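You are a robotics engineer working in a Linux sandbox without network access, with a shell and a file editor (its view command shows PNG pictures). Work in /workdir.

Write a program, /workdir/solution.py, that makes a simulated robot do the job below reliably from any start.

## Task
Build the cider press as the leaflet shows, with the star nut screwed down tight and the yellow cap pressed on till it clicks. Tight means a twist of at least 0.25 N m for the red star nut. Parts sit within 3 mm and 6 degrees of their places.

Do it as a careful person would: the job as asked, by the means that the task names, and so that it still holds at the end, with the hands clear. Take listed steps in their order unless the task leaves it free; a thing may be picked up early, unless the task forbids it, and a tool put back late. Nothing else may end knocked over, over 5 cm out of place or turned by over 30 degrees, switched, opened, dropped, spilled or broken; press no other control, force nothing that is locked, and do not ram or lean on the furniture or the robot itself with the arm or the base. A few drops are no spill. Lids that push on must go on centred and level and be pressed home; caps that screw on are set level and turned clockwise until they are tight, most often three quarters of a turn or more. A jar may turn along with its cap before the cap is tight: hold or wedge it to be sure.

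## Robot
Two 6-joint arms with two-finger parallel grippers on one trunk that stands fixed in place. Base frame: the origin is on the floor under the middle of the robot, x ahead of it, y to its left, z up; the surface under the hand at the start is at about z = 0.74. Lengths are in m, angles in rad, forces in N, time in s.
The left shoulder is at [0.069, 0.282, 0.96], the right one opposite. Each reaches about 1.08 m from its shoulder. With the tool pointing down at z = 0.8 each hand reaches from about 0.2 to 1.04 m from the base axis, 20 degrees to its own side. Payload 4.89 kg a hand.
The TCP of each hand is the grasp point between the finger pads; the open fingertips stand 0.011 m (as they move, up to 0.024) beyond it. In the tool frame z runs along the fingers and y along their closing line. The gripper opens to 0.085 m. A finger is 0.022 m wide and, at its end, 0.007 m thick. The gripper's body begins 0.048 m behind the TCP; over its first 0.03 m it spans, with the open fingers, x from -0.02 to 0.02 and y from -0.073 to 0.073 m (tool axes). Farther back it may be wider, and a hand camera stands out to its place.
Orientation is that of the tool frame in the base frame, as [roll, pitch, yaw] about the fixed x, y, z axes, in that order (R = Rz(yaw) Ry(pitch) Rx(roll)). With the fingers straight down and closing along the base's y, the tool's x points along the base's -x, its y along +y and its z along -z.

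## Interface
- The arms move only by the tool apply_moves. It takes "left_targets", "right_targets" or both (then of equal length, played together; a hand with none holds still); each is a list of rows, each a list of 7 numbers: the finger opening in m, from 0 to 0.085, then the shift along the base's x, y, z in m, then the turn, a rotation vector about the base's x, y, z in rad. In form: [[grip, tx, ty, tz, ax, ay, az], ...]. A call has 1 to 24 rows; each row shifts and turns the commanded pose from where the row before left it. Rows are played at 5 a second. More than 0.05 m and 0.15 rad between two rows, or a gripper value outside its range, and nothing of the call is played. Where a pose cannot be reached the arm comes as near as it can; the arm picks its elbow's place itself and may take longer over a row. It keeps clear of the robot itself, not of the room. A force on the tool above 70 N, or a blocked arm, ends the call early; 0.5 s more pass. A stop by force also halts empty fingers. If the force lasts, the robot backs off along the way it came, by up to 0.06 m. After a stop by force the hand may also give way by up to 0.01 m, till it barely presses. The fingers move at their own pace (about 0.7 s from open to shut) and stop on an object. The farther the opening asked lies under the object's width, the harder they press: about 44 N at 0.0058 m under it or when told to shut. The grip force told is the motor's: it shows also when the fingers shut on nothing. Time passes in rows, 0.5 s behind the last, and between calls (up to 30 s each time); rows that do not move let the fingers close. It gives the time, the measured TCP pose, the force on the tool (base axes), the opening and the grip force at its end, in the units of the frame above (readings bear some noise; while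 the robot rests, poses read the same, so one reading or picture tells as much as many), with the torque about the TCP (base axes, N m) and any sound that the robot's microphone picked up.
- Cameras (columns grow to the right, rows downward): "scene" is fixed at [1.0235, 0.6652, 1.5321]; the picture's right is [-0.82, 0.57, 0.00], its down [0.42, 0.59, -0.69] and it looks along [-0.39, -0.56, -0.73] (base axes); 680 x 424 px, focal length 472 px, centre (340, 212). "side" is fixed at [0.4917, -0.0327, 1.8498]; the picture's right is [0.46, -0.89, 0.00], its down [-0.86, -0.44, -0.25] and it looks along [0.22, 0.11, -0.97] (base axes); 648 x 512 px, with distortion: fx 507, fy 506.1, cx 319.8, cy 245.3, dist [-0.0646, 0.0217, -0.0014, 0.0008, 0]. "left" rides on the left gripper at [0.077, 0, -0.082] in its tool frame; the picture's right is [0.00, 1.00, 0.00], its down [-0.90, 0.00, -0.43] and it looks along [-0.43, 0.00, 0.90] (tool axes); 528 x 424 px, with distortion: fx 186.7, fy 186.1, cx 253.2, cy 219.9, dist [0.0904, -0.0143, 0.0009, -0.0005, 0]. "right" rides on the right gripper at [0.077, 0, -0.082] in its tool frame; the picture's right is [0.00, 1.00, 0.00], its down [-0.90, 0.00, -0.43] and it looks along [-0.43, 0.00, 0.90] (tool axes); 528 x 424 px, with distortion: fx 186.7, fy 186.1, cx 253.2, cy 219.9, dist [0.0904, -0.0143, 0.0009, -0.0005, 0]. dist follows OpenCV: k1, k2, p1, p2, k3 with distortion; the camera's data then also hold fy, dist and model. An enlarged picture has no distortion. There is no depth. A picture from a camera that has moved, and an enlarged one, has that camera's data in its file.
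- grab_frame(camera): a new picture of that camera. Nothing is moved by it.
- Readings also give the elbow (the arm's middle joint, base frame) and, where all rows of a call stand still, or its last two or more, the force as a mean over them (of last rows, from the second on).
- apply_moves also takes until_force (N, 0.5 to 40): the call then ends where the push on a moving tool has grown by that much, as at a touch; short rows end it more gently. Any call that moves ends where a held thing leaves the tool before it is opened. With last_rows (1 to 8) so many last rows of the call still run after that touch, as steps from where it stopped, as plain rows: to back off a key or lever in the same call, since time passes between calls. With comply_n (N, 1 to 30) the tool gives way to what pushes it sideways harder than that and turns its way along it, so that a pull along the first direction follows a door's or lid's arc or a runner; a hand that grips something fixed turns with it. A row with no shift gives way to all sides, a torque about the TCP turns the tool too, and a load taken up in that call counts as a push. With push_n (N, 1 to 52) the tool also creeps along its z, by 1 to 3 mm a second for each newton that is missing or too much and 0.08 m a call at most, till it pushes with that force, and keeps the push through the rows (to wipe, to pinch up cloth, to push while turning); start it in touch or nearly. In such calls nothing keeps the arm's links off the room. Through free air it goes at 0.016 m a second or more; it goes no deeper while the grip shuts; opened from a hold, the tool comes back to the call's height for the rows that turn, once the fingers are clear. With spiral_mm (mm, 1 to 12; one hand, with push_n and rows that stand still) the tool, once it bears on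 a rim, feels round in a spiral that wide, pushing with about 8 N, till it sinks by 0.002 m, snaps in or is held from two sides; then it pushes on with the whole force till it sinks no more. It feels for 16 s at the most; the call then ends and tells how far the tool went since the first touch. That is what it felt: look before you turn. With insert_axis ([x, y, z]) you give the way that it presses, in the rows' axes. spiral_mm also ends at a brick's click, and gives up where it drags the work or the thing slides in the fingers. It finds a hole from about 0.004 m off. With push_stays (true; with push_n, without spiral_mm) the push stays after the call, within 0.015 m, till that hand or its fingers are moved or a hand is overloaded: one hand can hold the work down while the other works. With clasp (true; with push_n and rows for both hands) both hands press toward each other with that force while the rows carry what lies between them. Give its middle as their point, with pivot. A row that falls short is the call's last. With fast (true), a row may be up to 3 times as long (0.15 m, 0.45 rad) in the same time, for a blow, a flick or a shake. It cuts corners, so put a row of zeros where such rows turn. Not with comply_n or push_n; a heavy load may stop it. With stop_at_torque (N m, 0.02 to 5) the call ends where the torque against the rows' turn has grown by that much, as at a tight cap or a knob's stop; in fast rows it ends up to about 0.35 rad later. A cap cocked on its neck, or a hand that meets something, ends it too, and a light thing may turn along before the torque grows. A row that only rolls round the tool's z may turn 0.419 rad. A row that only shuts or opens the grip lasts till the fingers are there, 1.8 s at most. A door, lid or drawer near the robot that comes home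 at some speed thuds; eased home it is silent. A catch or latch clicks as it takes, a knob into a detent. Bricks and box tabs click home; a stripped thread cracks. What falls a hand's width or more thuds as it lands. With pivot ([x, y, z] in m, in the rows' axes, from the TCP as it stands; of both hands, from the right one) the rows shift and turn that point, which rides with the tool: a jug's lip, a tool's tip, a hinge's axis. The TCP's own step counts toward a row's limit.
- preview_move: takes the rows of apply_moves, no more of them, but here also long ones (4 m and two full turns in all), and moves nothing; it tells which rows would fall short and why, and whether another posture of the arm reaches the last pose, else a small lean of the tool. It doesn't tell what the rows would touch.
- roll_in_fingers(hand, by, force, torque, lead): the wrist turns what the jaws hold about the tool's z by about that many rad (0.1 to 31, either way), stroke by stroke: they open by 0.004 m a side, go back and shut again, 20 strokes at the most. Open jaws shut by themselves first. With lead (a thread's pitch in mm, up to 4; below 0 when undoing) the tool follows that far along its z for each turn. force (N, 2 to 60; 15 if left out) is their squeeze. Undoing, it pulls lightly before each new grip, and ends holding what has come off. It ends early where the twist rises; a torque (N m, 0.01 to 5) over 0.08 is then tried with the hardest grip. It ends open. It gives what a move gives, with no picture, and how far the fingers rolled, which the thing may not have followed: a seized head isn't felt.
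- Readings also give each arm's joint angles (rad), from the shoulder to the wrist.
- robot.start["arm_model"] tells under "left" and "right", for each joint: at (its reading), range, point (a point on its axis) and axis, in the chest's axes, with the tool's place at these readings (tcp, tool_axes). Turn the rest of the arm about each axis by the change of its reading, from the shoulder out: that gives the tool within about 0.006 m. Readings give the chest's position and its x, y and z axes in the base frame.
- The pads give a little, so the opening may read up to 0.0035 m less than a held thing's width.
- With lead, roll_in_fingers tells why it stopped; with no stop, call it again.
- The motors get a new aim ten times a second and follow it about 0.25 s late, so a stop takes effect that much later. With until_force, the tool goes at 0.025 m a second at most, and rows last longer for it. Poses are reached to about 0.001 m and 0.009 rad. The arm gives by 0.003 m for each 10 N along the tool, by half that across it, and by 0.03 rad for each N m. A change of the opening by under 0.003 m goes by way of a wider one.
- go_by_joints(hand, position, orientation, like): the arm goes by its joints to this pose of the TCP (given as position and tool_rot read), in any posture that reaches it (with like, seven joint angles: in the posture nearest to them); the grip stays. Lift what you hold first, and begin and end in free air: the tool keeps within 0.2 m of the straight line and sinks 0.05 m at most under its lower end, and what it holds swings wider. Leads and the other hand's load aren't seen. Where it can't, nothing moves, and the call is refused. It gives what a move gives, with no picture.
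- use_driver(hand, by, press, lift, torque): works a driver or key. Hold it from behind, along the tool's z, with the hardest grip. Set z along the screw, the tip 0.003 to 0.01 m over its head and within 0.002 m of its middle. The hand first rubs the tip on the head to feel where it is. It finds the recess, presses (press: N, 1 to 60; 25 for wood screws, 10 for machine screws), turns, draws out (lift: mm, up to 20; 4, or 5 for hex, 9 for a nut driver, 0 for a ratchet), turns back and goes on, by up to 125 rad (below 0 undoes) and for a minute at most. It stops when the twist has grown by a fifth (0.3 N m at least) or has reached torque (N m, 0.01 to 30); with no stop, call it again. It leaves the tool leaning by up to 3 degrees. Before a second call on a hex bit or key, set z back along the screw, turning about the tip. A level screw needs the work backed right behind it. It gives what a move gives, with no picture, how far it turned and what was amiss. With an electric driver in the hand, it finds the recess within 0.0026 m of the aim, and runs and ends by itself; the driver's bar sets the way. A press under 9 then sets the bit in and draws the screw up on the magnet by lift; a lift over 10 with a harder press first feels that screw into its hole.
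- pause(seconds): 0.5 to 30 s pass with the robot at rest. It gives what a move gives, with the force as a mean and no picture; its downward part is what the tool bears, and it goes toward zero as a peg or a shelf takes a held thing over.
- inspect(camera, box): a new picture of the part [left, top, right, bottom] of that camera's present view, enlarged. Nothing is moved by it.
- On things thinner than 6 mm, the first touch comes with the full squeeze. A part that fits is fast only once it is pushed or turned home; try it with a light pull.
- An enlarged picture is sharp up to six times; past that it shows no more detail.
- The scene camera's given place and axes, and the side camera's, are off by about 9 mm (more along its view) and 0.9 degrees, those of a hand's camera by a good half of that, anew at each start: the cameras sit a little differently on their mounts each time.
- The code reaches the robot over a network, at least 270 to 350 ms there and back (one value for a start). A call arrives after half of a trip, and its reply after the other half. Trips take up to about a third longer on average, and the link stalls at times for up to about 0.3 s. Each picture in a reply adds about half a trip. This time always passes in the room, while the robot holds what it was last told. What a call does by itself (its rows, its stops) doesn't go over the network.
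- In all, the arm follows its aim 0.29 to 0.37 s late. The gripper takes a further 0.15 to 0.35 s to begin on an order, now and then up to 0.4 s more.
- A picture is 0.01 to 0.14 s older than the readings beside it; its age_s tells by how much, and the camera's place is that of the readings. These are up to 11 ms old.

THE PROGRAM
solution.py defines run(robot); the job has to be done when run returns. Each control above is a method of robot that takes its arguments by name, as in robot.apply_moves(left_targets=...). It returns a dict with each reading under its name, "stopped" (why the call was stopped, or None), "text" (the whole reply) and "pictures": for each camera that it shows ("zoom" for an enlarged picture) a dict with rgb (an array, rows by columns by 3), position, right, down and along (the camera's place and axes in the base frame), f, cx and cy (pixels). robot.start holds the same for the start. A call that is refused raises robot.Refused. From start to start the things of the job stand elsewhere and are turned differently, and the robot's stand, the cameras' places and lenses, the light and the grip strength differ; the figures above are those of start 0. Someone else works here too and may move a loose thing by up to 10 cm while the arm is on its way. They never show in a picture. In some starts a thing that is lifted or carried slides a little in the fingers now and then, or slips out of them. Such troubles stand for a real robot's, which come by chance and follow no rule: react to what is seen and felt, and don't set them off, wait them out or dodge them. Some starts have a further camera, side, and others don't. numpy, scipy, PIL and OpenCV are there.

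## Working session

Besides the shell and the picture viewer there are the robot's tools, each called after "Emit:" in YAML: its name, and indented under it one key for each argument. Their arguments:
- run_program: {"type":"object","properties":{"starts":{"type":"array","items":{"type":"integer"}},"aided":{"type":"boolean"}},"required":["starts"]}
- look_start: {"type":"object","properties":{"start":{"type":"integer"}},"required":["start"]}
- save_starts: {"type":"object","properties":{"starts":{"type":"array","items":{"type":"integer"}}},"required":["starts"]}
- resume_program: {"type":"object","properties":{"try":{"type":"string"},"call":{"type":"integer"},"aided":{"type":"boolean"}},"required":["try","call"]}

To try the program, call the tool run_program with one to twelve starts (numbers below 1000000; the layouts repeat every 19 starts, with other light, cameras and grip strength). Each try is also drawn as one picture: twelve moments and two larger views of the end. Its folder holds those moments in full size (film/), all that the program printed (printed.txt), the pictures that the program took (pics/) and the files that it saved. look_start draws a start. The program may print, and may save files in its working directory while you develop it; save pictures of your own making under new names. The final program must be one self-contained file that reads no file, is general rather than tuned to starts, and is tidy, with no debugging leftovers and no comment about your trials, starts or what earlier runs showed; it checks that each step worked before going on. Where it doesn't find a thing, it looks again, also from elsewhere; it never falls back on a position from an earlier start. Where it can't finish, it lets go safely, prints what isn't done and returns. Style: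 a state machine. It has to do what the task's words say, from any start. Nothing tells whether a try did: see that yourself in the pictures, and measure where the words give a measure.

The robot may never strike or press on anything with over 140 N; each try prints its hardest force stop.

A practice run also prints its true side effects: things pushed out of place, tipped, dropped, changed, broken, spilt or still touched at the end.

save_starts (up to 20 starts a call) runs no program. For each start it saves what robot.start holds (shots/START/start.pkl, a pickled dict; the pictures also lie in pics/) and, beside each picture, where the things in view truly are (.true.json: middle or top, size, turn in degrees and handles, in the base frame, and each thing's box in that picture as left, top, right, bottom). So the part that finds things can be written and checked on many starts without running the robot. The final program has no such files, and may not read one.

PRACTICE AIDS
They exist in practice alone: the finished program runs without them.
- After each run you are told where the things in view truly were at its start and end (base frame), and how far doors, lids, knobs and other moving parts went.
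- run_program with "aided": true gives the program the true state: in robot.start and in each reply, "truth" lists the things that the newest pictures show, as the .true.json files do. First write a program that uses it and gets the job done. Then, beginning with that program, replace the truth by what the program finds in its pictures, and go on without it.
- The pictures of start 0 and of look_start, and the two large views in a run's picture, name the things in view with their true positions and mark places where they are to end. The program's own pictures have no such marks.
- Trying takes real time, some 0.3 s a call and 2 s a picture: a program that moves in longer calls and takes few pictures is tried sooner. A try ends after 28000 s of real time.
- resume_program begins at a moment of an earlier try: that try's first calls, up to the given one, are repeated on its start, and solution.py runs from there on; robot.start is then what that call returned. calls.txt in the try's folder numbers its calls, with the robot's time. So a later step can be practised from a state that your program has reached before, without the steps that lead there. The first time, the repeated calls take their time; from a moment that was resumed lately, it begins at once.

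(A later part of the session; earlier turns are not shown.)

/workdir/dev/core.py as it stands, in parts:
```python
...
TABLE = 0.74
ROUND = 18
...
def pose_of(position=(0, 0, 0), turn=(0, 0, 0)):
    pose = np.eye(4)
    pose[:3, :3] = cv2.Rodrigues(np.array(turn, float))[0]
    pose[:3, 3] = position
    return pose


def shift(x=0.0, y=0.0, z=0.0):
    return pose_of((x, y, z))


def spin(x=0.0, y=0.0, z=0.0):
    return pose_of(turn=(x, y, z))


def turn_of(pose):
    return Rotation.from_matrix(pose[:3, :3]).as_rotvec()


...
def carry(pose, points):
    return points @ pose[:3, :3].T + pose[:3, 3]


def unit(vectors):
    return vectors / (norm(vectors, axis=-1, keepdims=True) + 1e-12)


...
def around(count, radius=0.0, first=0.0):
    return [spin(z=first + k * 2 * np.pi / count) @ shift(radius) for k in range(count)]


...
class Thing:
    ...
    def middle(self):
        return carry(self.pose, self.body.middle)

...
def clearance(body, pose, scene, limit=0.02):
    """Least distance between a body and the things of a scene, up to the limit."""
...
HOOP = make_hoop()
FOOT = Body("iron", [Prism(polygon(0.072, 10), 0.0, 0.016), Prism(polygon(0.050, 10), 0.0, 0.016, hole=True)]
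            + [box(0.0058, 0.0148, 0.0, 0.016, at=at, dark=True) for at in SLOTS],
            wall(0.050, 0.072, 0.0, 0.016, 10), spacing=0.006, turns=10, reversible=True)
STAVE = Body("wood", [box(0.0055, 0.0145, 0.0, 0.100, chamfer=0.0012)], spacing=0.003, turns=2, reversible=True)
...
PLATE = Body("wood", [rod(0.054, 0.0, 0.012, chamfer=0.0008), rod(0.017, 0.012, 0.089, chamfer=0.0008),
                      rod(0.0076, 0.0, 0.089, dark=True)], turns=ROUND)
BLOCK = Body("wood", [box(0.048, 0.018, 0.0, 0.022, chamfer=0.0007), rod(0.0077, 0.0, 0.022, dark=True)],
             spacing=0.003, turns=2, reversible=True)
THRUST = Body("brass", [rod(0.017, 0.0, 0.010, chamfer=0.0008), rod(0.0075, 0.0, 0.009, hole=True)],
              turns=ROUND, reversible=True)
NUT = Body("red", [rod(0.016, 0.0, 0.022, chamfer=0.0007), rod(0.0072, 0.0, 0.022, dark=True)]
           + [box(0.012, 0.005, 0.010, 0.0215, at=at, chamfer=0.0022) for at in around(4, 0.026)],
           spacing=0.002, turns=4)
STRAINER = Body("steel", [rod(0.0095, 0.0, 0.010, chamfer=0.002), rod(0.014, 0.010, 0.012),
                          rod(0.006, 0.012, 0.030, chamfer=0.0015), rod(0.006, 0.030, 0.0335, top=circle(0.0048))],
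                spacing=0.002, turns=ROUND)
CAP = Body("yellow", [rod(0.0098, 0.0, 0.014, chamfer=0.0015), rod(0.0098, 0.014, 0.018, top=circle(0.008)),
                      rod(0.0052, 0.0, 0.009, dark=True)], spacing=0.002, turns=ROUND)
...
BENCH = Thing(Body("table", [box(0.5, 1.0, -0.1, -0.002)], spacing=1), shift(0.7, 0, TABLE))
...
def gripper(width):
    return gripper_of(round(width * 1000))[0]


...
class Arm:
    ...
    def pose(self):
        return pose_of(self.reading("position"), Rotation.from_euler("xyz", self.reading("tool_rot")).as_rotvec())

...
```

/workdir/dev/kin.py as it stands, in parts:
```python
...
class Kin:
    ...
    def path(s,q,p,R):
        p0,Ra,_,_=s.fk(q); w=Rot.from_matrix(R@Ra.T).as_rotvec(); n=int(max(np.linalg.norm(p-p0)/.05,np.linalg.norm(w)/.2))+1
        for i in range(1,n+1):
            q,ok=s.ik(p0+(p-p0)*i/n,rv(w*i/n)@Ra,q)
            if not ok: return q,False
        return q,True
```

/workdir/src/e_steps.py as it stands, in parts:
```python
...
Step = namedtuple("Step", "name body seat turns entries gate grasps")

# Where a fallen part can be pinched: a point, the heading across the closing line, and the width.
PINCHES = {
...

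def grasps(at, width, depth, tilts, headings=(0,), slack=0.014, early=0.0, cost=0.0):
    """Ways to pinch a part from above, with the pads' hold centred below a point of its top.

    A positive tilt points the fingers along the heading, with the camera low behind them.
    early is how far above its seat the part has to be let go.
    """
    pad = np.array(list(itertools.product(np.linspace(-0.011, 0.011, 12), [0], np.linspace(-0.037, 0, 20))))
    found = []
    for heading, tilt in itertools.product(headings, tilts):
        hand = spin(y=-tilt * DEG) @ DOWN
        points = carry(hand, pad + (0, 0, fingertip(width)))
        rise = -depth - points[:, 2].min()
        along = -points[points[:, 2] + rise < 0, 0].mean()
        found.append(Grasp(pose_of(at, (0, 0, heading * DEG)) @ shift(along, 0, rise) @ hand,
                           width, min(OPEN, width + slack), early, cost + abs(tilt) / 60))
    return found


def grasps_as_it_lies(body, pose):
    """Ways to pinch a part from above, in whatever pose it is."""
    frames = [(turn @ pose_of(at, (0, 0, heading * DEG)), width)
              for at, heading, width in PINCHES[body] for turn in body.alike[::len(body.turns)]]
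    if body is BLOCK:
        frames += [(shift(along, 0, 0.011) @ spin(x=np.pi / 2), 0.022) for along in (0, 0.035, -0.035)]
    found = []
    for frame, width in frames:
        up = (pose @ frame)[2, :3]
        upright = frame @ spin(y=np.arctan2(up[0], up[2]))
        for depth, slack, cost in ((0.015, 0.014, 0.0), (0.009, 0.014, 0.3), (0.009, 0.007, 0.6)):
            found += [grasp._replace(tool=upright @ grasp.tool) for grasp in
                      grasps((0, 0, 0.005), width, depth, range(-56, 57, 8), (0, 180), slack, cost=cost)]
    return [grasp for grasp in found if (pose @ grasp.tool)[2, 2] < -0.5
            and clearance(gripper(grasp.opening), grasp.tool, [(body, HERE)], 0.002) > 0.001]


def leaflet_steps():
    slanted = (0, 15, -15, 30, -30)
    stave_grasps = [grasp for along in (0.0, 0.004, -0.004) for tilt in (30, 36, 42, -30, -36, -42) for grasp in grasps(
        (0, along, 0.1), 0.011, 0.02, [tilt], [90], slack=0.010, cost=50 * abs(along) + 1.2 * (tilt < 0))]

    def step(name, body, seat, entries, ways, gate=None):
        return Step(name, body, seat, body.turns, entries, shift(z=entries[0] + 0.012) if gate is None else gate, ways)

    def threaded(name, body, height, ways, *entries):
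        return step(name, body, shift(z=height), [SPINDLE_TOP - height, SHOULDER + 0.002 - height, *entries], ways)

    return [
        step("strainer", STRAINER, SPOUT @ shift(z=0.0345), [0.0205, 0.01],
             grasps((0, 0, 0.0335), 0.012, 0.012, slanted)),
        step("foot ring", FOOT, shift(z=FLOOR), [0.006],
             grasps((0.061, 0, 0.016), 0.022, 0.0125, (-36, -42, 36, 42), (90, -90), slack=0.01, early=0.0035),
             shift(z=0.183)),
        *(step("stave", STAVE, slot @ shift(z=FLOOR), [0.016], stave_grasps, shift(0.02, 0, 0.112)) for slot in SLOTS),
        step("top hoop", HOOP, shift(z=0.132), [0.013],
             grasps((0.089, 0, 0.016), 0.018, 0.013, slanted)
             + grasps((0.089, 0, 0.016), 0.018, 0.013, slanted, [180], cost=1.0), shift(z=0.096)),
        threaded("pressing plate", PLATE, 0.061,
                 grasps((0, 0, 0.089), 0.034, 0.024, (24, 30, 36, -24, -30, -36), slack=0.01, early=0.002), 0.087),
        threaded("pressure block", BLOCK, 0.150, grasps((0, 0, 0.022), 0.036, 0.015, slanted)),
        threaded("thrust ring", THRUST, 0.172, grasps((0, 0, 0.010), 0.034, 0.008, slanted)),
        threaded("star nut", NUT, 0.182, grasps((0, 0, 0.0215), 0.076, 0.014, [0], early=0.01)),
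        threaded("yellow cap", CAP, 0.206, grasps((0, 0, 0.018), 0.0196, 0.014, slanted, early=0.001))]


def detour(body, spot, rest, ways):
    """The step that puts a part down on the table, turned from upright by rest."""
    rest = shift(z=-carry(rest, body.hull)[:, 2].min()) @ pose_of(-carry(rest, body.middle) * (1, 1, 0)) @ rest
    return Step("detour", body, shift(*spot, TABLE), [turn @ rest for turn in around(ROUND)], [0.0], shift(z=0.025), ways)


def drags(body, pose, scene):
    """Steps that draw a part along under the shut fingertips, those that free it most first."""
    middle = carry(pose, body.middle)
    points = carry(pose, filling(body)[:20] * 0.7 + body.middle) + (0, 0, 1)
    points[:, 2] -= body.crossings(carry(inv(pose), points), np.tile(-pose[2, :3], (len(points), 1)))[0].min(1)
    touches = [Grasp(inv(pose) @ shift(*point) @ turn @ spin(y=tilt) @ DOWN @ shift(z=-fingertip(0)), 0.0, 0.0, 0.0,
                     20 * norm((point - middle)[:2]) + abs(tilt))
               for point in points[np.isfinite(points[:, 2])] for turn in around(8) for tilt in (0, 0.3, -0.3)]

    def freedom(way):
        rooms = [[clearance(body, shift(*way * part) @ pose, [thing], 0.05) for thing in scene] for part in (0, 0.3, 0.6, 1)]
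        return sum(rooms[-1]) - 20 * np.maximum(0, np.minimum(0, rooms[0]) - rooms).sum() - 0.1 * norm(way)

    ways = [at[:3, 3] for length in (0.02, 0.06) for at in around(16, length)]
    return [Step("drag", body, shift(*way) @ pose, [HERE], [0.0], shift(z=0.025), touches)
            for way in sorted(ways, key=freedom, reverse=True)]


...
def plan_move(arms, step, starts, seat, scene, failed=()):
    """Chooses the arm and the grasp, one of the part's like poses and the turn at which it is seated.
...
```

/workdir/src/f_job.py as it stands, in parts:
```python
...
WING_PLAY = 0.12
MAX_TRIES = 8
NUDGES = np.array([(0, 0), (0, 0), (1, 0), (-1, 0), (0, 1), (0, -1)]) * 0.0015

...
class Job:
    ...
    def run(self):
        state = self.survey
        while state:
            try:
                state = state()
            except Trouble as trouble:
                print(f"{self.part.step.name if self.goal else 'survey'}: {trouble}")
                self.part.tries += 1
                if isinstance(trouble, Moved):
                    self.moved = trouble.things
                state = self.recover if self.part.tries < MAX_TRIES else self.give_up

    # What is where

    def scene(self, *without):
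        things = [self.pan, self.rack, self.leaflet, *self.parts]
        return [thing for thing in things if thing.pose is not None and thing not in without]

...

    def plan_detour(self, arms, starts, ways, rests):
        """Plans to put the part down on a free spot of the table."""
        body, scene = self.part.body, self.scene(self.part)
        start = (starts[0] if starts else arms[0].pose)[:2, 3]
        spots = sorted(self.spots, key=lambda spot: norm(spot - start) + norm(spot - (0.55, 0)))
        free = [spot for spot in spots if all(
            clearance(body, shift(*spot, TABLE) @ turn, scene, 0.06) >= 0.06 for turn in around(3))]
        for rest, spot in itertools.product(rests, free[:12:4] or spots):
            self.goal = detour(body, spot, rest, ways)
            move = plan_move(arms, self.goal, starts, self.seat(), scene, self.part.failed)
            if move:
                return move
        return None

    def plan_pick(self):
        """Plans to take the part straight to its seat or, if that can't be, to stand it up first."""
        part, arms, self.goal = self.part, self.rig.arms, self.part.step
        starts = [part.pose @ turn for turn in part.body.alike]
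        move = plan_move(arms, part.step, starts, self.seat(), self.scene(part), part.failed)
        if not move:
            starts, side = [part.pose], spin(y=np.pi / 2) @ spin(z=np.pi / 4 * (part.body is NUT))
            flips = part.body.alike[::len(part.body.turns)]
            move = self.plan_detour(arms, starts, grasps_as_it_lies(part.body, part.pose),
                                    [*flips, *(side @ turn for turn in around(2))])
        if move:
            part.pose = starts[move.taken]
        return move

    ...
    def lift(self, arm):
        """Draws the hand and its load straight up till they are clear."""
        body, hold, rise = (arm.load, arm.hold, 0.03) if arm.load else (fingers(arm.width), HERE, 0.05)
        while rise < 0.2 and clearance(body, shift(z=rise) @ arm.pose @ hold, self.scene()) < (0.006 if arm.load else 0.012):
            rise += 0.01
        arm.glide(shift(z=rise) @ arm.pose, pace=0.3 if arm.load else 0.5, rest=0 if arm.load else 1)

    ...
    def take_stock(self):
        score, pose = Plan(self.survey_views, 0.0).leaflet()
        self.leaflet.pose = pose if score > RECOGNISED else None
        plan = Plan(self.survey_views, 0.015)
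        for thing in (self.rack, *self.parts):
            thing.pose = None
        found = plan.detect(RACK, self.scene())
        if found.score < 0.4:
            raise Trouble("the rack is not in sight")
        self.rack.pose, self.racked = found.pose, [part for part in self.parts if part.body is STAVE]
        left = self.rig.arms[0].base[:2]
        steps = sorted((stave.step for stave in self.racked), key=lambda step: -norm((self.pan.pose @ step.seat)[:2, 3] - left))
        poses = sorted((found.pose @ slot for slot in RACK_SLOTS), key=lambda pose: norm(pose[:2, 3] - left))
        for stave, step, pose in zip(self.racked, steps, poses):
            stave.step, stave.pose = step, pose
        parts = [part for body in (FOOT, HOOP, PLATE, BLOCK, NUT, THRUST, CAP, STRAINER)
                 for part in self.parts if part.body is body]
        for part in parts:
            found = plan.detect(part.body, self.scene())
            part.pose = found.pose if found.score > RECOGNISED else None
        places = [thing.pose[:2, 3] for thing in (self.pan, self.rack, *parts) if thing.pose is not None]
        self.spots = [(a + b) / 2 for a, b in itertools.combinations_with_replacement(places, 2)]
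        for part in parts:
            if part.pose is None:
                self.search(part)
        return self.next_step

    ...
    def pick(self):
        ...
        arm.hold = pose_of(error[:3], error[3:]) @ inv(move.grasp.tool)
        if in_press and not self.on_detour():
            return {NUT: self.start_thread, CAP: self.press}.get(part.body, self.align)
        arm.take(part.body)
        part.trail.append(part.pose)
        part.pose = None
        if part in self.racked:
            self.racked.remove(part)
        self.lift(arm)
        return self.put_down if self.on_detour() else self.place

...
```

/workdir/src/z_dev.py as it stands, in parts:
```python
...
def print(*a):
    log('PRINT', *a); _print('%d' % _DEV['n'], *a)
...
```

```bash
cd /workdir && cat build.py src/z_dev.py dev/drop.py dev/x8.py lg2.sh; ls dev runs
```

```text
import sys,glob
src=''.join(open(f).read() for f in sorted(glob.glob('/workdir/src/[a-y]_*.py')))
open('/workdir/dev/core.py','w').write(src)
if len(sys.argv)>1:
    if sys.argv[1]!='final': src+='\n\n'+open('/workdir/src/z_dev.py').read()+'\n'+(open(sys.argv[1]).read() if sys.argv[1]!='dev' else '')
    open('/workdir/solution.py','w').write(src)
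# ================= development only =================
import re, pickle, time, traceback, base64, zlib
np.set_printoptions(precision=2, suppress=True, linewidth=200)
_LOG = []
_FITS = []
_VIEWS = {}
_BODIES = {v: k for k, v in list(globals().items()) if isinstance(v, Body)}
_DEV = dict(n=0, clock=0, truth=[], job=None, setup=None, resume=None)
_print = print
def log(*a):
    _LOG.append(' '.join(map(str, a)))
def print(*a):
    log('PRINT', *a); _print('%d' % _DEV['n'], *a)
def _p(p):
    return '[%.1f %.1f %.1f y%.1f l%.1f]' % (*(p[:3, 3] * 1e3), yaw_of(p) / DEG, lean_of(p) / DEG)
def _tw(t):
    return '(%.1f %.1f %.1f | %.1f %.1f %.1f)' % (*(t[:3] * 1e3), *(t[3:] / DEG))
class _Robot:
    def __init__(s, r):
        s.r, s.start, s.Refused = r, r.start, r.Refused
    def __getattr__(s, name):
        def call(**kw):
            _DEV['n'] += 1
            rep = getattr(s.r, name)(**kw)
            if rep.get('truth') is not None and rep.get('pictures'): _DEV['truth'] = rep['truth']
            if name == 'inspect':
                if _DEV['n'] < 4: log(list(rep))
                return rep
            for h in ('left', 'right'):
                if h + '_targets' in kw or kw.get('hand') == h:
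                    rows = np.array(kw.get(h + '_targets', [[0] * 7]))
                    opts = {k: v for k, v in kw.items() if 'targets' not in k}
                    text = rep['text']
                    extra = ' '.join(l for l in text.split('\n') if not l.startswith(('left_', 'right_', 'chest', 'clock')) and 'joints allow' not in l)
                    extra = extra.replace('the force on the tool changed by as much as was asked', 'FORCE').replace('the torque grew by the amount asked', 'TORQUE').replace('stopped in ', '')
                    extra = re.sub(r'; the commanded pose[^.]*?(\.\s|$)', ' ', re.sub(r'\((left|right) hand\)', '', extra))[:200]
                    log('  #%d t%.0f %s %s n%d g%.0f sum%s %s -> %s y%.1f w%.1f gf%.0f F%s T%s %s' % (
                        _DEV['n'], rep['clock'], name[:5], h[0], len(rows), rows[-1, 0] * 1e3, _tw(rows[:, 1:].sum(0)), opts or '',
                        np.round(np.array(rep[h + '_position']) * 1e3, 1), rep[h + '_tool_rot'][2] / DEG, rep[h + '_width'] * 1e3, rep[h + '_grasp_force'],
                        np.array(rep[h + '_contact_force']), np.array(rep[h + '_wrist_torque']), extra))
            _DEV['clock'] = rep.get('clock', 0)
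            return rep
        return call
_view_init = View.__init__
def _vi(s, *a):
    _view_init(s, *a); s.n = _DEV['n']; _VIEWS[s.n] = (s.lens, s.tool, s.width)
View.__init__ = _vi
_group_init = Group.__init__
def _gi(s, origin, things):
    _group_init(s, origin, things); s.items = [(_BODIES[b], inv(origin) @ p) for b, p in things]
Group.__init__ = _gi
_fit = fit
_TN = dict(PAN='pan', FOOT='foot', STAVE='stave', HOOP='hoop', PLATE='plate', BLOCK='block', THRUST='thrust')
def fit(views, body, pose, freedom, span, scene=(), frame=None):
    f = _fit(views, body, pose, freedom, span, scene, frame)
    items = getattr(body, 'items', None) or [(_BODIES[body], np.eye(4))]
    name = items[0][0]
    _FITS.append(dict(views=[(v.n, v.lens.mount, v.width) for v in views], items=items, start=pose, pose=f.pose, score=f.score, freedom=freedom, span=span,
                      frame=frame, scene=[(_BODIES[b], p) for b, p in scene], state=_DEV.get('state')))
    if _DEV.get('state') not in ('survey', 'calibrate', 'take_stock') and not _DEV.get('quiet'):
        tr = ''
        c = carry(f.pose, globals()[name].middle)
        T = [t for t in _DEV['truth'] if name in _TN and _TN[name] in t['name'] and views[-1].n == _DEV['n']]
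        if T:
            t = min(T, key=lambda t: norm(t['centre'] - c)); tr = 'truth-fit %s yaw %s tilt %s' % (np.round((t['centre'] - c) * 1e3, 1), t['yaw'], t['tilt'])
        d = gap(pose, f.pose) if frame is None else twist_of(inv(frame) @ f.pose @ inv(pose) @ frame)
        log('  #%d fit %s%s s%.2f%s n%d %s d%s %s' % (views[0].n, name, '+%d' % (len(items) - 1) if len(items) > 1 else '', f.score, '' if frame is None else ' p%.2f' % f.proof[[2, 4]].mean(), f.seen, _p(f.pose), _tw(d), tr))
    return f
_feel = Arm.feel_down
def _fd(s, *a):
    r = _feel(s, *a); j = _DEV['job']
    if s.load and j.goal:
        log('     height %.1f off %s' % (j.height() * 1e3, _tw(gap(j.seat() @ j.move.seated, s.pose @ s.hold))))
    return r
Arm.feel_down = _fd
def _wrap(name):
    f = getattr(Job, name)
    def g(s):
        _DEV['state'] = name
        log('== %s %s  #%d t%.0f cpu%.0f' % (name, s.part.step.name if s.goal else '', _DEV['n'], _DEV['clock'], time.process_time()))
        r = f(s)
        if name in ('take_stock', 'calibrate'):
            log([(_BODIES[t.body], None if t.pose is None else _p(t.pose)) for t in (s.pan, s.rack, s.leaflet, *s.parts) if t.body is not STAVE])
            log([_tw(twist_of(inv(CAMERA) @ a.lens.mount)) for a in s.rig.arms])
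            if name == 'take_stock' and _DEV['setup']: return _DEV['setup'](s) or r
        return r
    g.__name__ = name
    setattr(Job, name, g)
for _n in ('survey', 'calibrate', 'take_stock', 'find', 'pick', 'place', 'screw', 'audit', 'align', 'start_thread', 'press', 'release', 'check', 'recover', 'finish', 'tighten', 'put_down', 'give_up', 'put_off', 'drag'):
    if hasattr(Job, _n): _wrap(_n)
_locate = Volume.locate
_LOCS = []
def _lc(s, body, hints=()):
    _DEV['quiet'] = True; n0 = len(_FITS); t0 = time.process_time()
    r = _locate(s, body, hints)
    _DEV['quiet'] = False; del _FITS[n0:]
    name = _BODIES[body]
    T = [t for t in _DEV['truth'] if name in _TN and _TN[name] in t['name']]
    _LOCS.append(dict(views=[v.n for v in s.views], name=name, scene=[(_BODIES[b], p) for b, p in s.scene], hints=list(hints), lower=s.lower, upper=s.points[-1, -1, -1], cell=s.cell,
                      results=[(f.pose, f.score, f.seen) for f in r], truth=T))
    log('  #%d LOCATE%d %s cpu%.0f' % (_DEV['n'], len(_LOCS) - 1, name, time.process_time() - t0), *['s%.2f n%d %s' % (f.score, f.seen, _p(pose_of(carry(f.pose, body.middle), turn_of(f.pose)))) for f in r[:3]])
    if T and r:
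        t = min(T, key=lambda t: norm(t['centre'] - carry(r[0].pose, body.middle))); log('     truth', np.round(np.array(t['centre']) * 1e3), t['yaw'], t['tilt'])
    return r
Volume.locate = _lc
_seated = Job.is_seated
def _is(s, p):
    log('     misplacement', p.step.name, misplacement(p.body, p.pose, s.seat_of(p)) * (1e3, 1e3, 1 / DEG)); return _seated(s, p)
Job.is_seated = _is
_cal = calibrate
def calibrate(*a):
    r = _cal(*a); log('  calibration %.2f' % r[1]); return r
_plan = plan_move
def plan_move(*a, **k):
    m = _plan(*a, **k)
    log('  plan', a[1].name, 'none' if not m else '')
    if m: log('     ', m.arm.name, 'tilt %.0f w%.0f early %.1f' % (np.degrees(np.arcsin(-m.grasp.tool[2, 0])), m.grasp.width * 1e3, m.grasp.early * 1e3))
    return m
def run(robot):
    try:
        job = _DEV['job'] = Job(_Robot(robot))
        job.run()
    except Exception:
        print(traceback.format_exc()[-900:])
    finally:
        _print('end t%.0f calls %d' % (_DEV['clock'], _DEV['n']))
        open('log.txt', 'w').write('\n'.join(_LOG) + '\n')
        pickle.dump(_FITS, open('fits.pkl', 'wb')); pickle.dump(_LOCS, open('locs.pkl', 'wb'))
        pickle.dump({n: (l.mount, t, w) for n, (l, t, w) in _VIEWS.items()}, open('views.pkl', 'wb'))
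import random
_R = random.Random()
_travel = Arm.travel
_dropped = set()
def _tr(s, pose, scene):
    j = _DEV['job']
    key = id(j.part)
    if not (s.load and _DEV['state'] == 'place' and key not in _dropped): return _travel(s, pose, scene)
    _dropped.add(key); _R.seed(int(j.pan.pose[0, 3] * 1e6) + len(_dropped))
    if _R.random() > _P.get(_BODIES[s.load], 0): return _travel(s, pose, scene)
    rows = s.rows_to(pose, scene); k = _R.randrange(len(rows))
    rows = [[0.0 if i < k else min(OPEN, s.width + 0.008), *map(float, r)] for i, r in enumerate(rows[:k + 3] + [STILL] * 2)]
    log('  INDUCED DROP at row %d' % k)
    if len(rows) > 24: s.rig.call('apply_moves', **{s.name + '_targets': rows[:-24]})
    s.rig.call('apply_moves', **{s.name + '_targets': rows[-24:]})
    s.load = None; s.set_grip(0.0)
    raise Trouble('induced drop')
Arm.travel = _tr
def _ns(s):
    waiting = [p for p in s.parts if p not in s.built and _BODIES[p.body] in _ONLY]
    if not waiting: return s.finish
    s.part, s.goal, s.move = waiting[0], waiting[0].step, None
    return s.find if s.part.pose is None or s.part.tries else s.audit
Job.next_step = _ns
_P = dict(STRAINER=1, FOOT=.5, HOOP=1, PLATE=1, BLOCK=1, THRUST=1, NUT=1, CAP=1); _ONLY = list(_BODIES.values())
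import random
_R = random.Random()
_travel = Arm.travel
_dropped = set()
def _tr(s, pose, scene):
    j = _DEV['job']
    key = id(j.part)
    if not (s.load and _DEV['state'] == 'place' and key not in _dropped): return _travel(s, pose, scene)
    _dropped.add(key); _R.seed(int(j.pan.pose[0, 3] * 1e6) + len(_dropped))
    if _R.random() > _P.get(_BODIES[s.load], 0): return _travel(s, pose, scene)
    rows = s.rows_to(pose, scene); k = _R.randrange(len(rows))
    rows = [[0.0 if i < k else min(OPEN, s.width + 0.008), *map(float, r)] for i, r in enumerate(rows[:k + 3] + [STILL] * 2)]
    log('  INDUCED DROP at row %d' % k)
    if len(rows) > 24: s.rig.call('apply_moves', **{s.name + '_targets': rows[:-24]})
    s.rig.call('apply_moves', **{s.name + '_targets': rows[-24:]})
    s.load = None; s.set_grip(0.0)
    raise Trouble('induced drop')
Arm.travel = _tr
def _ns(s):
    waiting = [p for p in s.parts if p not in s.built and _BODIES[p.body] in _ONLY]
    if not waiting: return s.finish
    s.part, s.goal, s.move = waiting[0], waiting[0].step, None
    return s.find if s.part.pose is None or s.part.tries else s.audit
Job.next_step = _ns
#!/bin/bash
# compact: lg2.sh run from to
sed -n "/$2/,/$3/p" /workdir/runs/$1/log.txt | grep -v "fit PAN\|fit FOOT s[0-9.]* n" | sed -E 's/ T\[[^]]*\]//; s/-0\.0\b/0/g; s/\b0\.0\b/0/g; s/ +/ /g; s/apply //; s/truth-fit/T/; s/\[[0-9. -]* y[-0-9.]* (l[0-9.]*)\] d/\1 d/; s/ yaw \S+//; s/\{.until_force.: ([0-9]+)\}/uf\1/; s/ t[0-9]+ / /' | cut -c1-${4:-150}
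dev:
c13.pkl
core.py
drop.py
ed.py
exbase.py
kin.py
ld.py
m1.pkl
m1.py
m2.py
m3.py
m4.py
m5.py
meas.py
p13.pkl
rev.pkl
slide.py
src_008
src_015
src_016
surveys.pkl
t1.py
t10.py
t11.py
t12.py
t13.py
t14.py
t2.py
t20.py
t21.py
t22.py
t23.py
t24.py
t25.py
t26.py
t27.py
t28.py
t29.py
t3.py
t30.py
t4.py
t5.py
t6.py
t7.py
t8.py
t9.py
vt.py
x1.py
x2.py
x3.py
x4.py
x5.py
x6.py
x7.py
x8.py

runs:
002_start13
003_start13
004_start13
005_start19
005_start21
005_start25
005_start27
005_start33
005_start35
006_start0
006_start1
006_start16
006_start4
006_start5
006_start6
007_start24
008_start20
008_start32
008_start38
008_start54
010_start38
011_start20
011_start38
012_start20
013_start38
014_start38
015_start14
015_start7
016_start16
016_start3
017_start16
017_start3
017_start5
017_start6
018_start15
018_start17
019_start10
019_start2
019_start8
019_start9
```

```bash
cd /workdir && ls runs/019_start2 runs/019_start8 runs/019_start10 | head -40; ./lg2.sh 019_start2 '== take_stock' 'give_up' 190 | grep -v "^ #[0-9]* [lr] n" | head -90
```

```text
runs/019_start10:
calls.txt
film
film.png
pics
printed.txt
solution.py

runs/019_start2:
calls.txt
film
film.png
fits.pkl
locs.pkl
log.txt
pics
printed.txt
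solution.py
views.pkl

runs/019_start8:
calls.txt
film
film.png
pics
printed.txt
solution.py
== take_stock #31 cpu20
[('PAN', '[509.9 15.0 740.6 y-90.1 l0.1]'), ('RACK', '[569.8 281.4 740.0 y78.1 l0.0]'), ('LEAFLET', '[698.0 -289.0 740.0 y-9.5 l0.0]'), ('STRAINER', '[324.8 -309.0 740.0 y0 l0.0]'), ('FOOT',
['(2.2 4.7 2.5 | 0.6 -0.3 -0.3)', '(2.2 1.7 -6.1 | 0 0.2 0)']
== audit strainer #31 cpu43
== pick strainer #31 cpu43
 plan strainer 
 left tilt 0 w12 early 0
 #35 fit STRAINER s0.81 n145 l0.0 d(1.2 0.4 -0.4 | 0 0 0) 
== place strainer #39 cpu47
 INDUCED DROP at row 11
PRINT strainer: induced drop
== recover strainer #41 cpu48
== find strainer #43 cpu48
 #52 LOCATE0 STRAINER cpu9 s0.69 n363 [450.4 -80.1 750.5 y-30.1 l114.0] s0.52 n310 [453.0 -81.4 752.5 y96.3 l133.1] s0.46 n365 [451.7 -79.7 758.3 y-44.1 l25.3]
 #52 fit STRAINER s0.46 n122 l0.0 d(2.5 1.6 1.3 | 0 0 0) 
 #46 fit STRAINER s0.46 n162 l0.0 d(-2.0 10.1 1.4 | 0 0 0) 
 #52 fit STRAINER s0.43 n157 l0.0 d(3.6 -1.7 0 | 0 0 0) 
 #48 fit STRAINER s0.81 n31 l0.0 d(-0.8 -1.1 -0.6 | 0 0 0) 
 #52 fit STRAINER s0.82 n25 l0.0 d(-3.8 0.4 -0.2 | 0 0 0) 
 #62 LOCATE1 STRAINER cpu2 s0.01 n618 [621.4 -108.5 756.8 y-0.2 l0.0]
 #71 LOCATE2 STRAINER cpu10 s0.71 n450 [449.8 -80.1 752.0 y-29.4 l111.9] s0.71 n452 [449.8 -80.1 752.0 y-29.4 l112.3] s0.50 n414 [451.9 -80.9 748.5 y-33.0 l134.0]
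 misplacement strainer [117.73 67.44 111.96]
== audit strainer #71 cpu79
== pick strainer #71 cpu79
 plan strainer none
 plan detour none
 plan detour none
 plan detour none
 plan detour none
 plan detour none
 plan detour none
 plan detour none
 plan detour none
 plan detour none
 plan detour none
 plan detour none
 plan detour none
 plan detour none
 plan detour none
 plan detour none
 plan detour none
 plan detour none
 plan detour none
 plan detour none
 plan detour none
 plan detour none
 plan detour none
 plan detour none
 plan detour none
 plan detour none
 plan detour none
 plan detour none
 plan detour none
 plan detour none
 plan detour none
 plan detour none
 plan detour none
 plan detour none
 plan detour none
 plan detour none
 plan detour none
 plan detour none
 plan detour none
 plan detour none
 plan detour none
 plan detour none
 plan detour none
 plan detour none
 plan detour none
 plan detour none
 plan detour none
 plan detour none
 plan detour none
 plan detour none
 plan detour none
 plan detour none
 plan detour none
 plan detour none
 plan detour none
 plan detour none
 plan detour none
 plan detour none
 plan detour none
 plan detour none
 plan detour none
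 plan detour none
 plan detour none
 plan detour none
 plan detour none
 plan detour none
```

```bash
cd /workdir && cat dev/ld.py dev/t30.py | head -80; ls runs/019_start2/pics | wc -l; ls runs/019_start2/pics | tail -8
```

```text
import pickle,cv2,numpy as np
from scipy.spatial.transform import Rotation as Rot
def load(d):
    S=pickle.load(open(d+'/shots.pkl','rb'))
    for s in S:
        s['rgb']=cv2.imdecode(np.frombuffer(s['rgb'],np.uint8),1)[...,::-1].copy()
        if 'rot' in s: s['R']=Rot.from_euler('xyz',s['rot']).as_matrix()
    return S
def grid(ims,out,cols=4,scale=1,labels=None):
    ims=[cv2.resize(i,None,fx=scale,fy=scale,interpolation=cv2.INTER_CUBIC if scale>1 else cv2.INTER_AREA) for i in ims]
    h=max(i.shape[0] for i in ims);w=max(i.shape[1] for i in ims)
    rows=(len(ims)+cols-1)//cols
    S=np.zeros((rows*h,min(cols,len(ims))*w,3),np.uint8)
    for k,i in enumerate(ims):
        r,c=divmod(k,cols)
        S[r*h:r*h+i.shape[0],c*w:c*w+i.shape[1]]=i[...,::-1] if i.ndim==3 else i[...,None]
        cv2.putText(S,str(labels[k] if labels is not None else k),(c*w+3,r*h+14),0,0.5,(0,255,255),1)
    cv2.imwrite(out,S)
from t28 import *
import t28
FIRM=np.array((0.0006,0.0004,0.0004,0.006,0.008,0.006))
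SG=[FIRM,FIRM+(0,0,.004,0,0,0),FIRM+(0,0,0,0,.08,0),FIRM+(.003,0,.003,0,.15,0)]
D=(HERE,shift(z=-.0045),spin(y=.08),spin(y=-.08))
for o in G:
    o['chi']=[[ (twist_of(inv(o['fr'])@f.pose@inv(o['fr']@d@inv(o['fr'])@o['start'])@o['fr'])/s)**2 for f,s in zip(fs,SG)] for d,fs in zip(D,o['R'])]
def choose(o,c,lam,mg,th,dims):
    fs=o['R'][c]
    P=np.array([(.7*f.proof[[2,4]].mean()+.3*f.score)*(f.seen>0.7*fs[0].seen) for f in fs])
    Q=P-lam*np.array([x[dims].sum() for x in o['chi'][c]])
    if Q[0]>th: return 0
    k=int(np.argmax(Q-(0,mg,mg,mg+.1)))
    return k if P[k]>.42 else 0
def ev(name,sel,**k):
    out=[]
    for c in range(4):
        S=[o for o in G if sel(o) and len(o['R'])>c]
        E=np.array([err(o,o['R'][c][choose(o,c,**k)]) for o in S])
        out.append('%d/%d,%d'%((E[:,0]>1.5).sum(),len(E),(E[:,1]>2.5).sum()))
    return name+' '+' '.join(out)
for k in [dict(lam=lam,mg=mg,th=th,dims=d) for d in([0,2,4],) for lam in(0,.015,.03,.05) for mg in(.1,.15) for th in(.6,.7)]:
    print(list(k.values())[:3],'|',ev('stave+',lambda o:o['name']=='STAVE' and 0<o['tilt']<45,**k),'|',ev('stave-',lambda o:o['name']=='STAVE' and not 0<o['tilt']<45,**k),'|',ev('other',lambda o:o['name']!='STAVE',**k))
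k=dict(lam=.03,mg=.15,th=.6,dims=[0,2,4])
for o in G:
    if o['name']!='STAVE':
        for c in range(len(o['R'])):
            e=err(o,o['R'][c][choose(o,c,**k)])
            if e[0]>1.5: print(o['run'],o['n'],o['name'],'case',c,'chose',choose(o,c,**k),np.round(e,1),['%.2f/%.1f'%(.7*f.proof[[2,4]].mean()+.3*f.score,x[[0,2,4]].sum()) for f,x in zip(o['R'][c],o['chi'][c])])
128
195_zoom.json
195_zoom.png
197_zoom.json
197_zoom.png
200_zoom.json
200_zoom.png
203_zoom.json
203_zoom.png
```

```bash
cd /workdir && grep -v "plan detour none" runs/019_start2/log.txt | sed -n '/#71 LOCATE2/,$p' | sed -E 's/ T\[[^]]*\]//; s/-0\.0\b/0/g; s/\b0\.0\b/0/g; s/ +/ /g' | grep -v "fit PAN\|g85" | cut -c1-200 | head -50; grep -c "plan detour none" runs/019_start2/log.txt; python3 -c "
import cv2,numpy as np
ims=[cv2.resize(cv2.imread('runs/019_start2/pics/%s_zoom.png'%n),(480,385)) for n in ('065','067','069','071') if __import__('os').path.exists('runs/019_start2/pics/%s_zoom.png'%n)]
print(len(ims)); cv2.imwrite('s1.png',np.hstack(ims))"; ls runs/019_start2/pics | grep png | sed -n 20,34p
```

```text
 #71 LOCATE2 STRAINER cpu10 s0.71 n450 [449.8 -80.1 752.0 y-29.4 l111.9] s0.71 n452 [449.8 -80.1 752.0 y-29.4 l112.3] s0.50 n414 [451.9 -80.9 748.5 y-33.0 l134.0]
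 misplacement strainer [117.73 67.44 111.96]
== audit strainer #71 t234 cpu79
== pick strainer #71 t234 cpu79
 plan strainer none
 plan drag 
 right tilt -14 w0 early 0
 #72 t269 apply r n18 g0 sum(-38.5 13.1 -111.4 | -18.7 -7.0 -105.9) -> [455.4 -89.8 832.8] y-135.2 w0.0 gf27 F[ 0.5 -0.7 0.1] 
 #73 fit STRAINER s0.86 n124 [463.3 -87.6 759.2 y-29.3 l111.7] d(0 0.1 1.0 | 0.1 0.2 0.1) 
 #74 t271 apply r n1 g0 sum(0 -0.1 -16.0 | 0 0.1 0.3) -> [455.2 -90.1 817.6] y-134.7 w0.0 gf27 F[ 0.5 0.4 -0.1] 
== drag strainer #74 t271 cpu542
 #75 t274 apply r n9 g0 sum(0 0 -36.0 | 0 0 0) {'until_force': 3} -> [455.6 -89.7 789.2] y-134.7 w0.0 gf26 F[-0.8 0. 1.3] row 8 : FORCE 
 #76 t278 apply r n15 g0 sum(-42.5 42.3 0 | 0 0 0) {'push_n': 5} -> [412.7 -48. 773.8] y-134.7 w0.0 gf27 F[0.2 0.1 0.2] 
PRINT strainer: it had to be drawn into the open
== recover strainer #76 t278 cpu542
 #77 t280 apply r n1 g12 sum(0 0 0 | 0 0 0) -> [412.6 -48.1 773.8] y-134.7 w12.1 gf0 F[-0.4 0. -0.3] 
 #78 t282 apply r n6 g12 sum(0 0 70.0 | 0 0 0) -> [412.9 -48.2 843.9] y-134.7 w12.1 gf0 F[-0.3 0.2 0.5] 
== find strainer #78 t282 cpu542
 #87 LOCATE3 STRAINER cpu9 s0.54 n357 [449.9 -76.9 747.1 y-22.0 l114.8] s0.52 n377 [450.0 -79.7 748.2 y-28.8 l120.4] s0.51 n380 [449.5 -78.2 748.2 y-29.7 l115.7]
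 misplacement strainer [113.62 72.98 114.85]
== audit strainer #87 t304 cpu553
== pick strainer #87 t304 cpu553
 plan strainer none
 plan drag 
 right tilt -28 w0 early 0
 #88 t338 apply r n13 g0 sum(-20.5 -14.6 -2.1 | 0.3 -8.1 -89.0) -> [441.6 -74.1 983.1] y-110.3 w0.0 gf26 F[-1.1 0.4 1.2] 
 #89 t341 apply r n12 g0 sum(-9.0 -5.6 -167.3 | 5.7 -0.7 -24.2) -> [432.8 -79.8 816.3] y-135.1 w0.0 gf27 F[-0.3 0.3 0.1] 
 #90 fit STRAINER s0.65 n112 [464.7 -80.7 753.7 y-23.1 l114.8] d(0.7 1.9 -0.4 | 0.1 -0.1 -1.0) 
 #91 t343 apply r n1 g0 sum(1.1 2.2 -18.1 | 0.5 0 -0.8) -> [434.2 -77.2 798.2] y-135.7 w0.0 gf27 F[-0.5 -0.8 -0.7] 
== drag strainer #91 t343 cpu1040
 #92 t345 apply r n9 g0 sum(0 0 -36.0 | 0 0 0) {'until_force': 3} -> [433.7 -77.3 781.6] y-135.7 w0.0 gf26 F[-0.2 -0.2 -0.1] row 3 : FORCE 
 #93 t349 apply r n15 g0 sum(-43.1 40.6 0 | 0 0 0) {'push_n': 5} -> [395.6 -32.9 766. ] y-135.7 w0.0 gf27 F[ 2.1 -3. 4.3] 
PRINT strainer: it had to be drawn into the open
== recover strainer #93 t349 cpu1040
 #94 t351 apply r n1 g12 sum(0 0 0 | 0 0 0) -> [395.4 -32.8 766.4] y-135.7 w11.7 gf0 F[0.9 0.5 0.2] 
 #95 t354 apply r n6 g12 sum(0 0 70.0 | 0 0 0) -> [394.6 -32. 833.6] y-135.7 w11.7 gf0 F[-0.1 0.4 0.3] 
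== find strainer #95 t354 cpu1040
 #104 LOCATE4 STRAINER cpu9 s0.67 n361 [448.7 -78.2 751.8 y-28.7 l111.4] s0.65 n367 [448.7 -78.2 751.8 y-28.2 l111.9] s0.44 n328 [449.7 -78.7 753.0 y-53.5 l134.5]
 misplacement strainer [115.48 67.54 111.48]
== audit strainer #104 t376 cpu1051
== pick strainer #104 t376 cpu1051
 plan strainer none
 plan drag 
 right tilt -15 w0 early 0
 #105 t412 apply r n24 g0 sum(-12.5 -29.5 -147.7 | -18.4 -8.8 -112.7) -> [450. -84.5 832. ] y-134.8 w0.0 gf26 F[ 0.8 -0.1 0.2] 
 #106 fit STRAINER s0.87 n114 [462.4 -85.8 759.0 y-28.8 l111.2] d(0 -0.2 1.1 | 0.1 0.2 -0.1) 
 #107 t414 apply r n1 g0 sum(1.1 -0.5 -16.3 | 0.2 0.3 -0.3) -> [450.8 -85. 816. ] y-135.3 w0.0 gf27 F[ 0.5 -0.2 -1. ] 
== drag strainer #107 t414 cpu1538
 #108 t417 apply r n9 g0 sum(0 0 -36.0 | 0 0 0) {'until_force': 3} -> [451.7 -85.2 789.6] y-135.3 w0.0 gf27 F[-0.5 -0.1 1.5] row 7 : FORCE 
 #109 t421 apply r n15 g0 sum(-42.4 42.6 0 | 0 0 0) {'push_n': 5} -> [409.5 -43.3 772.3] y-135.3 w0.0 gf27 F[-0.6 0.7 -0.5] 
1155
2
039_zoom.png
046_zoom.png
060_zoom.png
062_zoom.png
065_zoom.png
067_zoom.png
072_zoom.png
075_zoom.png
077_zoom.png
079_zoom.png
083_zoom.png
085_zoom.png
088_zoom.png
090_zoom.png
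093_zoom.png
```

View /workdir/s1.png

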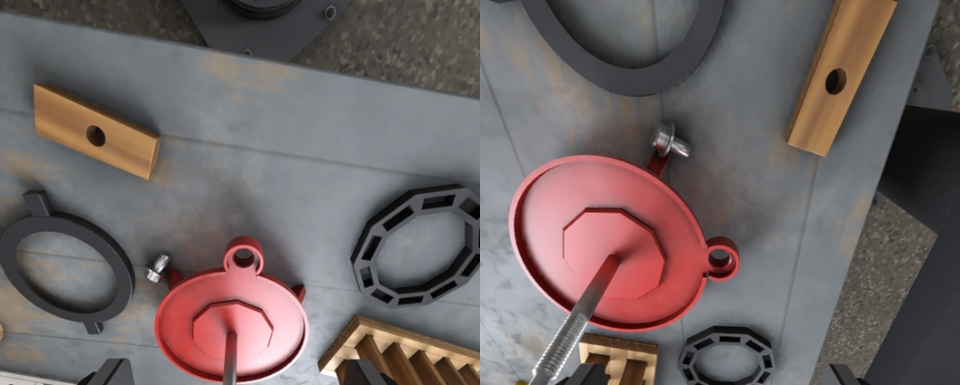

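```bash
cd /workdir && cp -r src dev/src_019 && cat > /tmp/e1.py <<'EOF'
import sys; sys.path.insert(0,'dev'); from ed import sub
s=open('src/e_steps.py').read()
a=s.index('# Where a fallen part can be pinched'); b=s.index('def grasps(at')
s=s[:a]+'''# Where a fallen part can be pinched: a point, the closing line through it, and the width.
X, Y, Z = np.eye(3)
PINCHES = {
    STRAINER: [((0, 0, 0.026), Y, 0.012), ((0, 0, 0.011), Y, 0.028), ((0, 0, 0.016), unit(0.4 * X + Z), 0.0355)],
    FOOT: [((0.061, 0, 0.008), X, 0.022)],
    STAVE: [((0, 0, height), line, width) for height in (0.088, 0.068, 0.05)
            for line, width in ((Y, 0.029), (X, 0.011))],
    HOOP: [((0.087, 0, 0.008), Y, 0.018)] + [(at[:3, 3] + 0.011 * Z, at[:3, 0], 0.017) for at in around(8, 0.065)[1:4]],
    PLATE: [((0, 0, 0.072), Y, 0.034)],
    BLOCK: [((along, 0, 0.011), line, width) for along in (0, 0.035) for line, width in ((Y, 0.036), (Z, 0.022))],
    THRUST: [((0, 0, 0.005), Y, 0.034), ((0, 0, 0.005), Z, 0.01)],
    NUT: [((0, 0, 0.015), Y, 0.076), ((0.03, 0, 0.016), Y, 0.01), ((0, 0, 0.011), Z, 0.022)],
    CAP: [((0, 0, 0.009), Y, 0.0196), ((0, 0, 0.009), Z, 0.018)]}


'''+s[b:]
a=s.index('def grasps_as_it_lies'); b=s.index('def leaflet_steps')
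s=s[:a]+'''def usable(ways, pose, scene):
    """Those of the grasps that come from above and leave the gripper clear of the table and the scene."""
    return [grasp for grasp in ways if (pose @ grasp.tool)[2, 2] < -0.45
            and clearance(gripper(grasp.opening), pose @ grasp.tool, [BENCH, *scene], 0.002) > 0.0003]


def grasps_as_it_lies(body, pose, scene):
    """Ways to pinch a part from above, in whatever pose it is."""
    found = []
    for (at, line, width), turn in itertools.product(PINCHES[body], body.turns[:1] if body.round else body.alike[:4]):
        x, y, z = (pose @ turn)[:3, :3] @ line
        frame = inv(pose) @ pose_of(carry(pose @ turn, np.array(at)), (0, 0, np.arctan2(-x, y))) @ spin(x=np.arcsin(z))
        for depth, slack, cost in ((0.015, 0.014, 0.0), (0.009, 0.014, 0.3), (0.009, 0.007, 0.6)):
            found += [grasp._replace(tool=frame @ grasp.tool) for grasp in
                      grasps((0, 0, 0.005), width, depth, range(-56, 57, 8), (0, 180), slack, cost=cost)]
    return usable(found, pose, [(body, pose), *scene])


'''+s[b:]
a=s.index('def detour('); b=s.index('def drags(')
s=s[:a]+'''def rests(body, pose):
    """Ways to put a fallen part down: upright, leaning so little that it rights itself, on its side, as it lies."""
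    tipping = unit(np.array([pose[2, 1], -pose[2, 0], 0])) * np.arctan2(body.upper[0], body.middle[2])
    side = spin(y=np.pi / 2) @ spin(z=np.pi / 4 * (body is NUT))
    return [*body.alike[::len(body.turns)], *(pose_of(turn=tipping * part) for part in (0.3, 0.55)),
            *(side @ turn for turn in around(2)), pose_of(turn=turn_of(pose))]


def detour(body, spot, rest, ways):
    """The step that puts a part down on the table, turned from upright by rest."""
    seat = shift(*spot, TABLE)
    rest = shift(z=-carry(rest, body.hull)[:, 2].min()) @ pose_of(-carry(rest, body.middle) * (1, 1, 0)) @ rest
    return Step("detour", body, seat, [turn @ rest for turn in around(ROUND)], [0.0], shift(z=0.025),
                usable(ways, seat @ rest, []))


'''+s[b:]
s=s.replace('''for point in points[np.isfinite(points[:, 2])] for turn in around(8) for tilt in (0, 0.3, -0.3)]
''','''for point in points[np.isfinite(points[:, 2])] for turn in around(8) for tilt in (0, 0.3, -0.3)]
    touches = usable(touches, pose, scene)
''')
open('src/e_steps.py','w').write(s)

sub('f_job.py','''        spots = sorted(self.spots, key=lambda spot: norm(spot - start) + norm(spot - (0.55, 0)))
        free = [spot for spot in spots if all(
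            clearance(body, shift(*spot, TABLE) @ turn, scene, 0.06) >= 0.06 for turn in around(3))]
        for rest, spot in itertools.product(rests, free[:12:4] or spots):
''','''        spots = sorted(self.spots, key=lambda spot: norm(spot - start) + norm(spot - (0.55, 0)) - 20 * min(
            clearance(body, shift(*spot, TABLE) @ turn, scene, 0.07) for turn in around(3)))
        for rest, spot in itertools.product(attitudes, spots[:12:4]):
''')
sub('f_job.py','def plan_detour(self, arms, starts, ways, rests):','def plan_detour(self, arms, starts, ways, attitudes):')
sub('f_job.py','''        move = plan_move(arms, part.step, starts, self.seat(), self.scene(part), part.failed)
        if not move:
            starts, side = [part.pose], spin(y=np.pi / 2) @ spin(z=np.pi / 4 * (part.body is NUT))
            flips = part.body.alike[::len(part.body.turns)]
            move = self.plan_detour(arms, starts, grasps_as_it_lies(part.body, part.pose),
                                    [*flips, *(side @ turn for turn in around(2))])
''','''        move = plan_move(arms, part.step, starts, self.seat(), self.scene(part), part.failed)
        if not move:
            starts, ways = [part.pose], grasps_as_it_lies(part.body, part.pose, self.scene(part))
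            move = self.plan_detour(arms, starts, ways, rests(part.body, part.pose))
''')
sub('f_job.py','''        self.spots = [(a + b) / 2 for a, b in itertools.combinations_with_replacement(places, 2)]
''','''        self.spots = places + [spot for a, b in itertools.combinations(places, 2) for spot in np.linspace(a, b, 5)[1:-1]]
''')
sub('f_job.py','''                state = self.recover if self.part.tries < MAX_TRIES else self.give_up
''','''                state = self.recover
            if state in (self.recover, self.find, self.pick) and self.is_hopeless():
                state = self.give_up

    def is_hopeless(self):
        return self.part.tries >= MAX_TRIES or self.rig.now["clock"] > MAX_TIME
''')
sub('f_job.py','MAX_TRIES = 8\n','MAX_TRIES, MAX_TIME = 12, 3000\n')
sub('f_job.py','''        self.lift(arm)
        return self.pick if lean_of''','''        self.part.tries += 1
        self.lift(arm)
        return self.pick if lean_of''')
EOF
python3 /tmp/e1.py && python3 build.py && grep -n "\bX\b\|\bY\b\|\bZ\b" src/[a-df]_*.py | head; sed -n 1,60p dev/t25.py; ls dev/*.pkl
```

```text
from vt import *
import glob,os,re,sys
def cases():
    for d in sorted(glob.glob('/workdir/runs/*/fits.pkl')):
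        run=d.split('/')[-2]
        if run<'008': continue
        L=open(f'/workdir/runs/{run}/log.txt').read()
        F=[f for f in fits(run) if f.get('frame') is not None]
        for a,b in zip(F,F[1:]):
            if a['views'][0][0]==b['views'][0][0] and a['span']<b['span']:
                n=a['views'][0][0]; name=a['items'][0][0]
                m=re.search(r'#%d fit %s .*truth-fit \[([^]]*)\] yaw \S+ tilt (\S+)'%(n,name),L)
                tr=None if not m else (carry(a['pose'],B(name).middle)+np.array(m.group(1).split(),float)/1e3, float(m.group(2)))
                yield run,n,name,a,tr
out=[]
for run,n,name,a,tr in cases():
    v=getview(run,*a['views'][0]); body=B(name); sc=[(B(b),p) for b,p in a['scene']]; pads=a['frame']
    up=pads[2,:3]; fr=pads@spin(y=np.arctan2(-up[0],-up[2]))
    firm=fit([v],body,a['start'],(0.0006,0.0004,0.0004,0.006,0.008,0.006),.002,sc,pads)
    old=fit([v],body,a['start'],(0.004,0.0004,0.004,0.008,0.08,0.008),.012,sc,pads)
    new=fit([v],body,a['start'],(0.0012,0.0004,0.0035,0.008,0.07,0.008),.01,sc,fr)
    out.append(dict(run=run,n=n,name=name,tr=tr,start=a['start'],fr=fr,firm=tuple(firm),old=tuple(old),new=tuple(new)))
pickle.dump(out,open('rev.pkl','wb')); print(len(out),sum(o['tr'] is not None for o in out))
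dev/c13.pkl
dev/m1.pkl
dev/p13.pkl
dev/rev.pkl
dev/surveys.pkl
```

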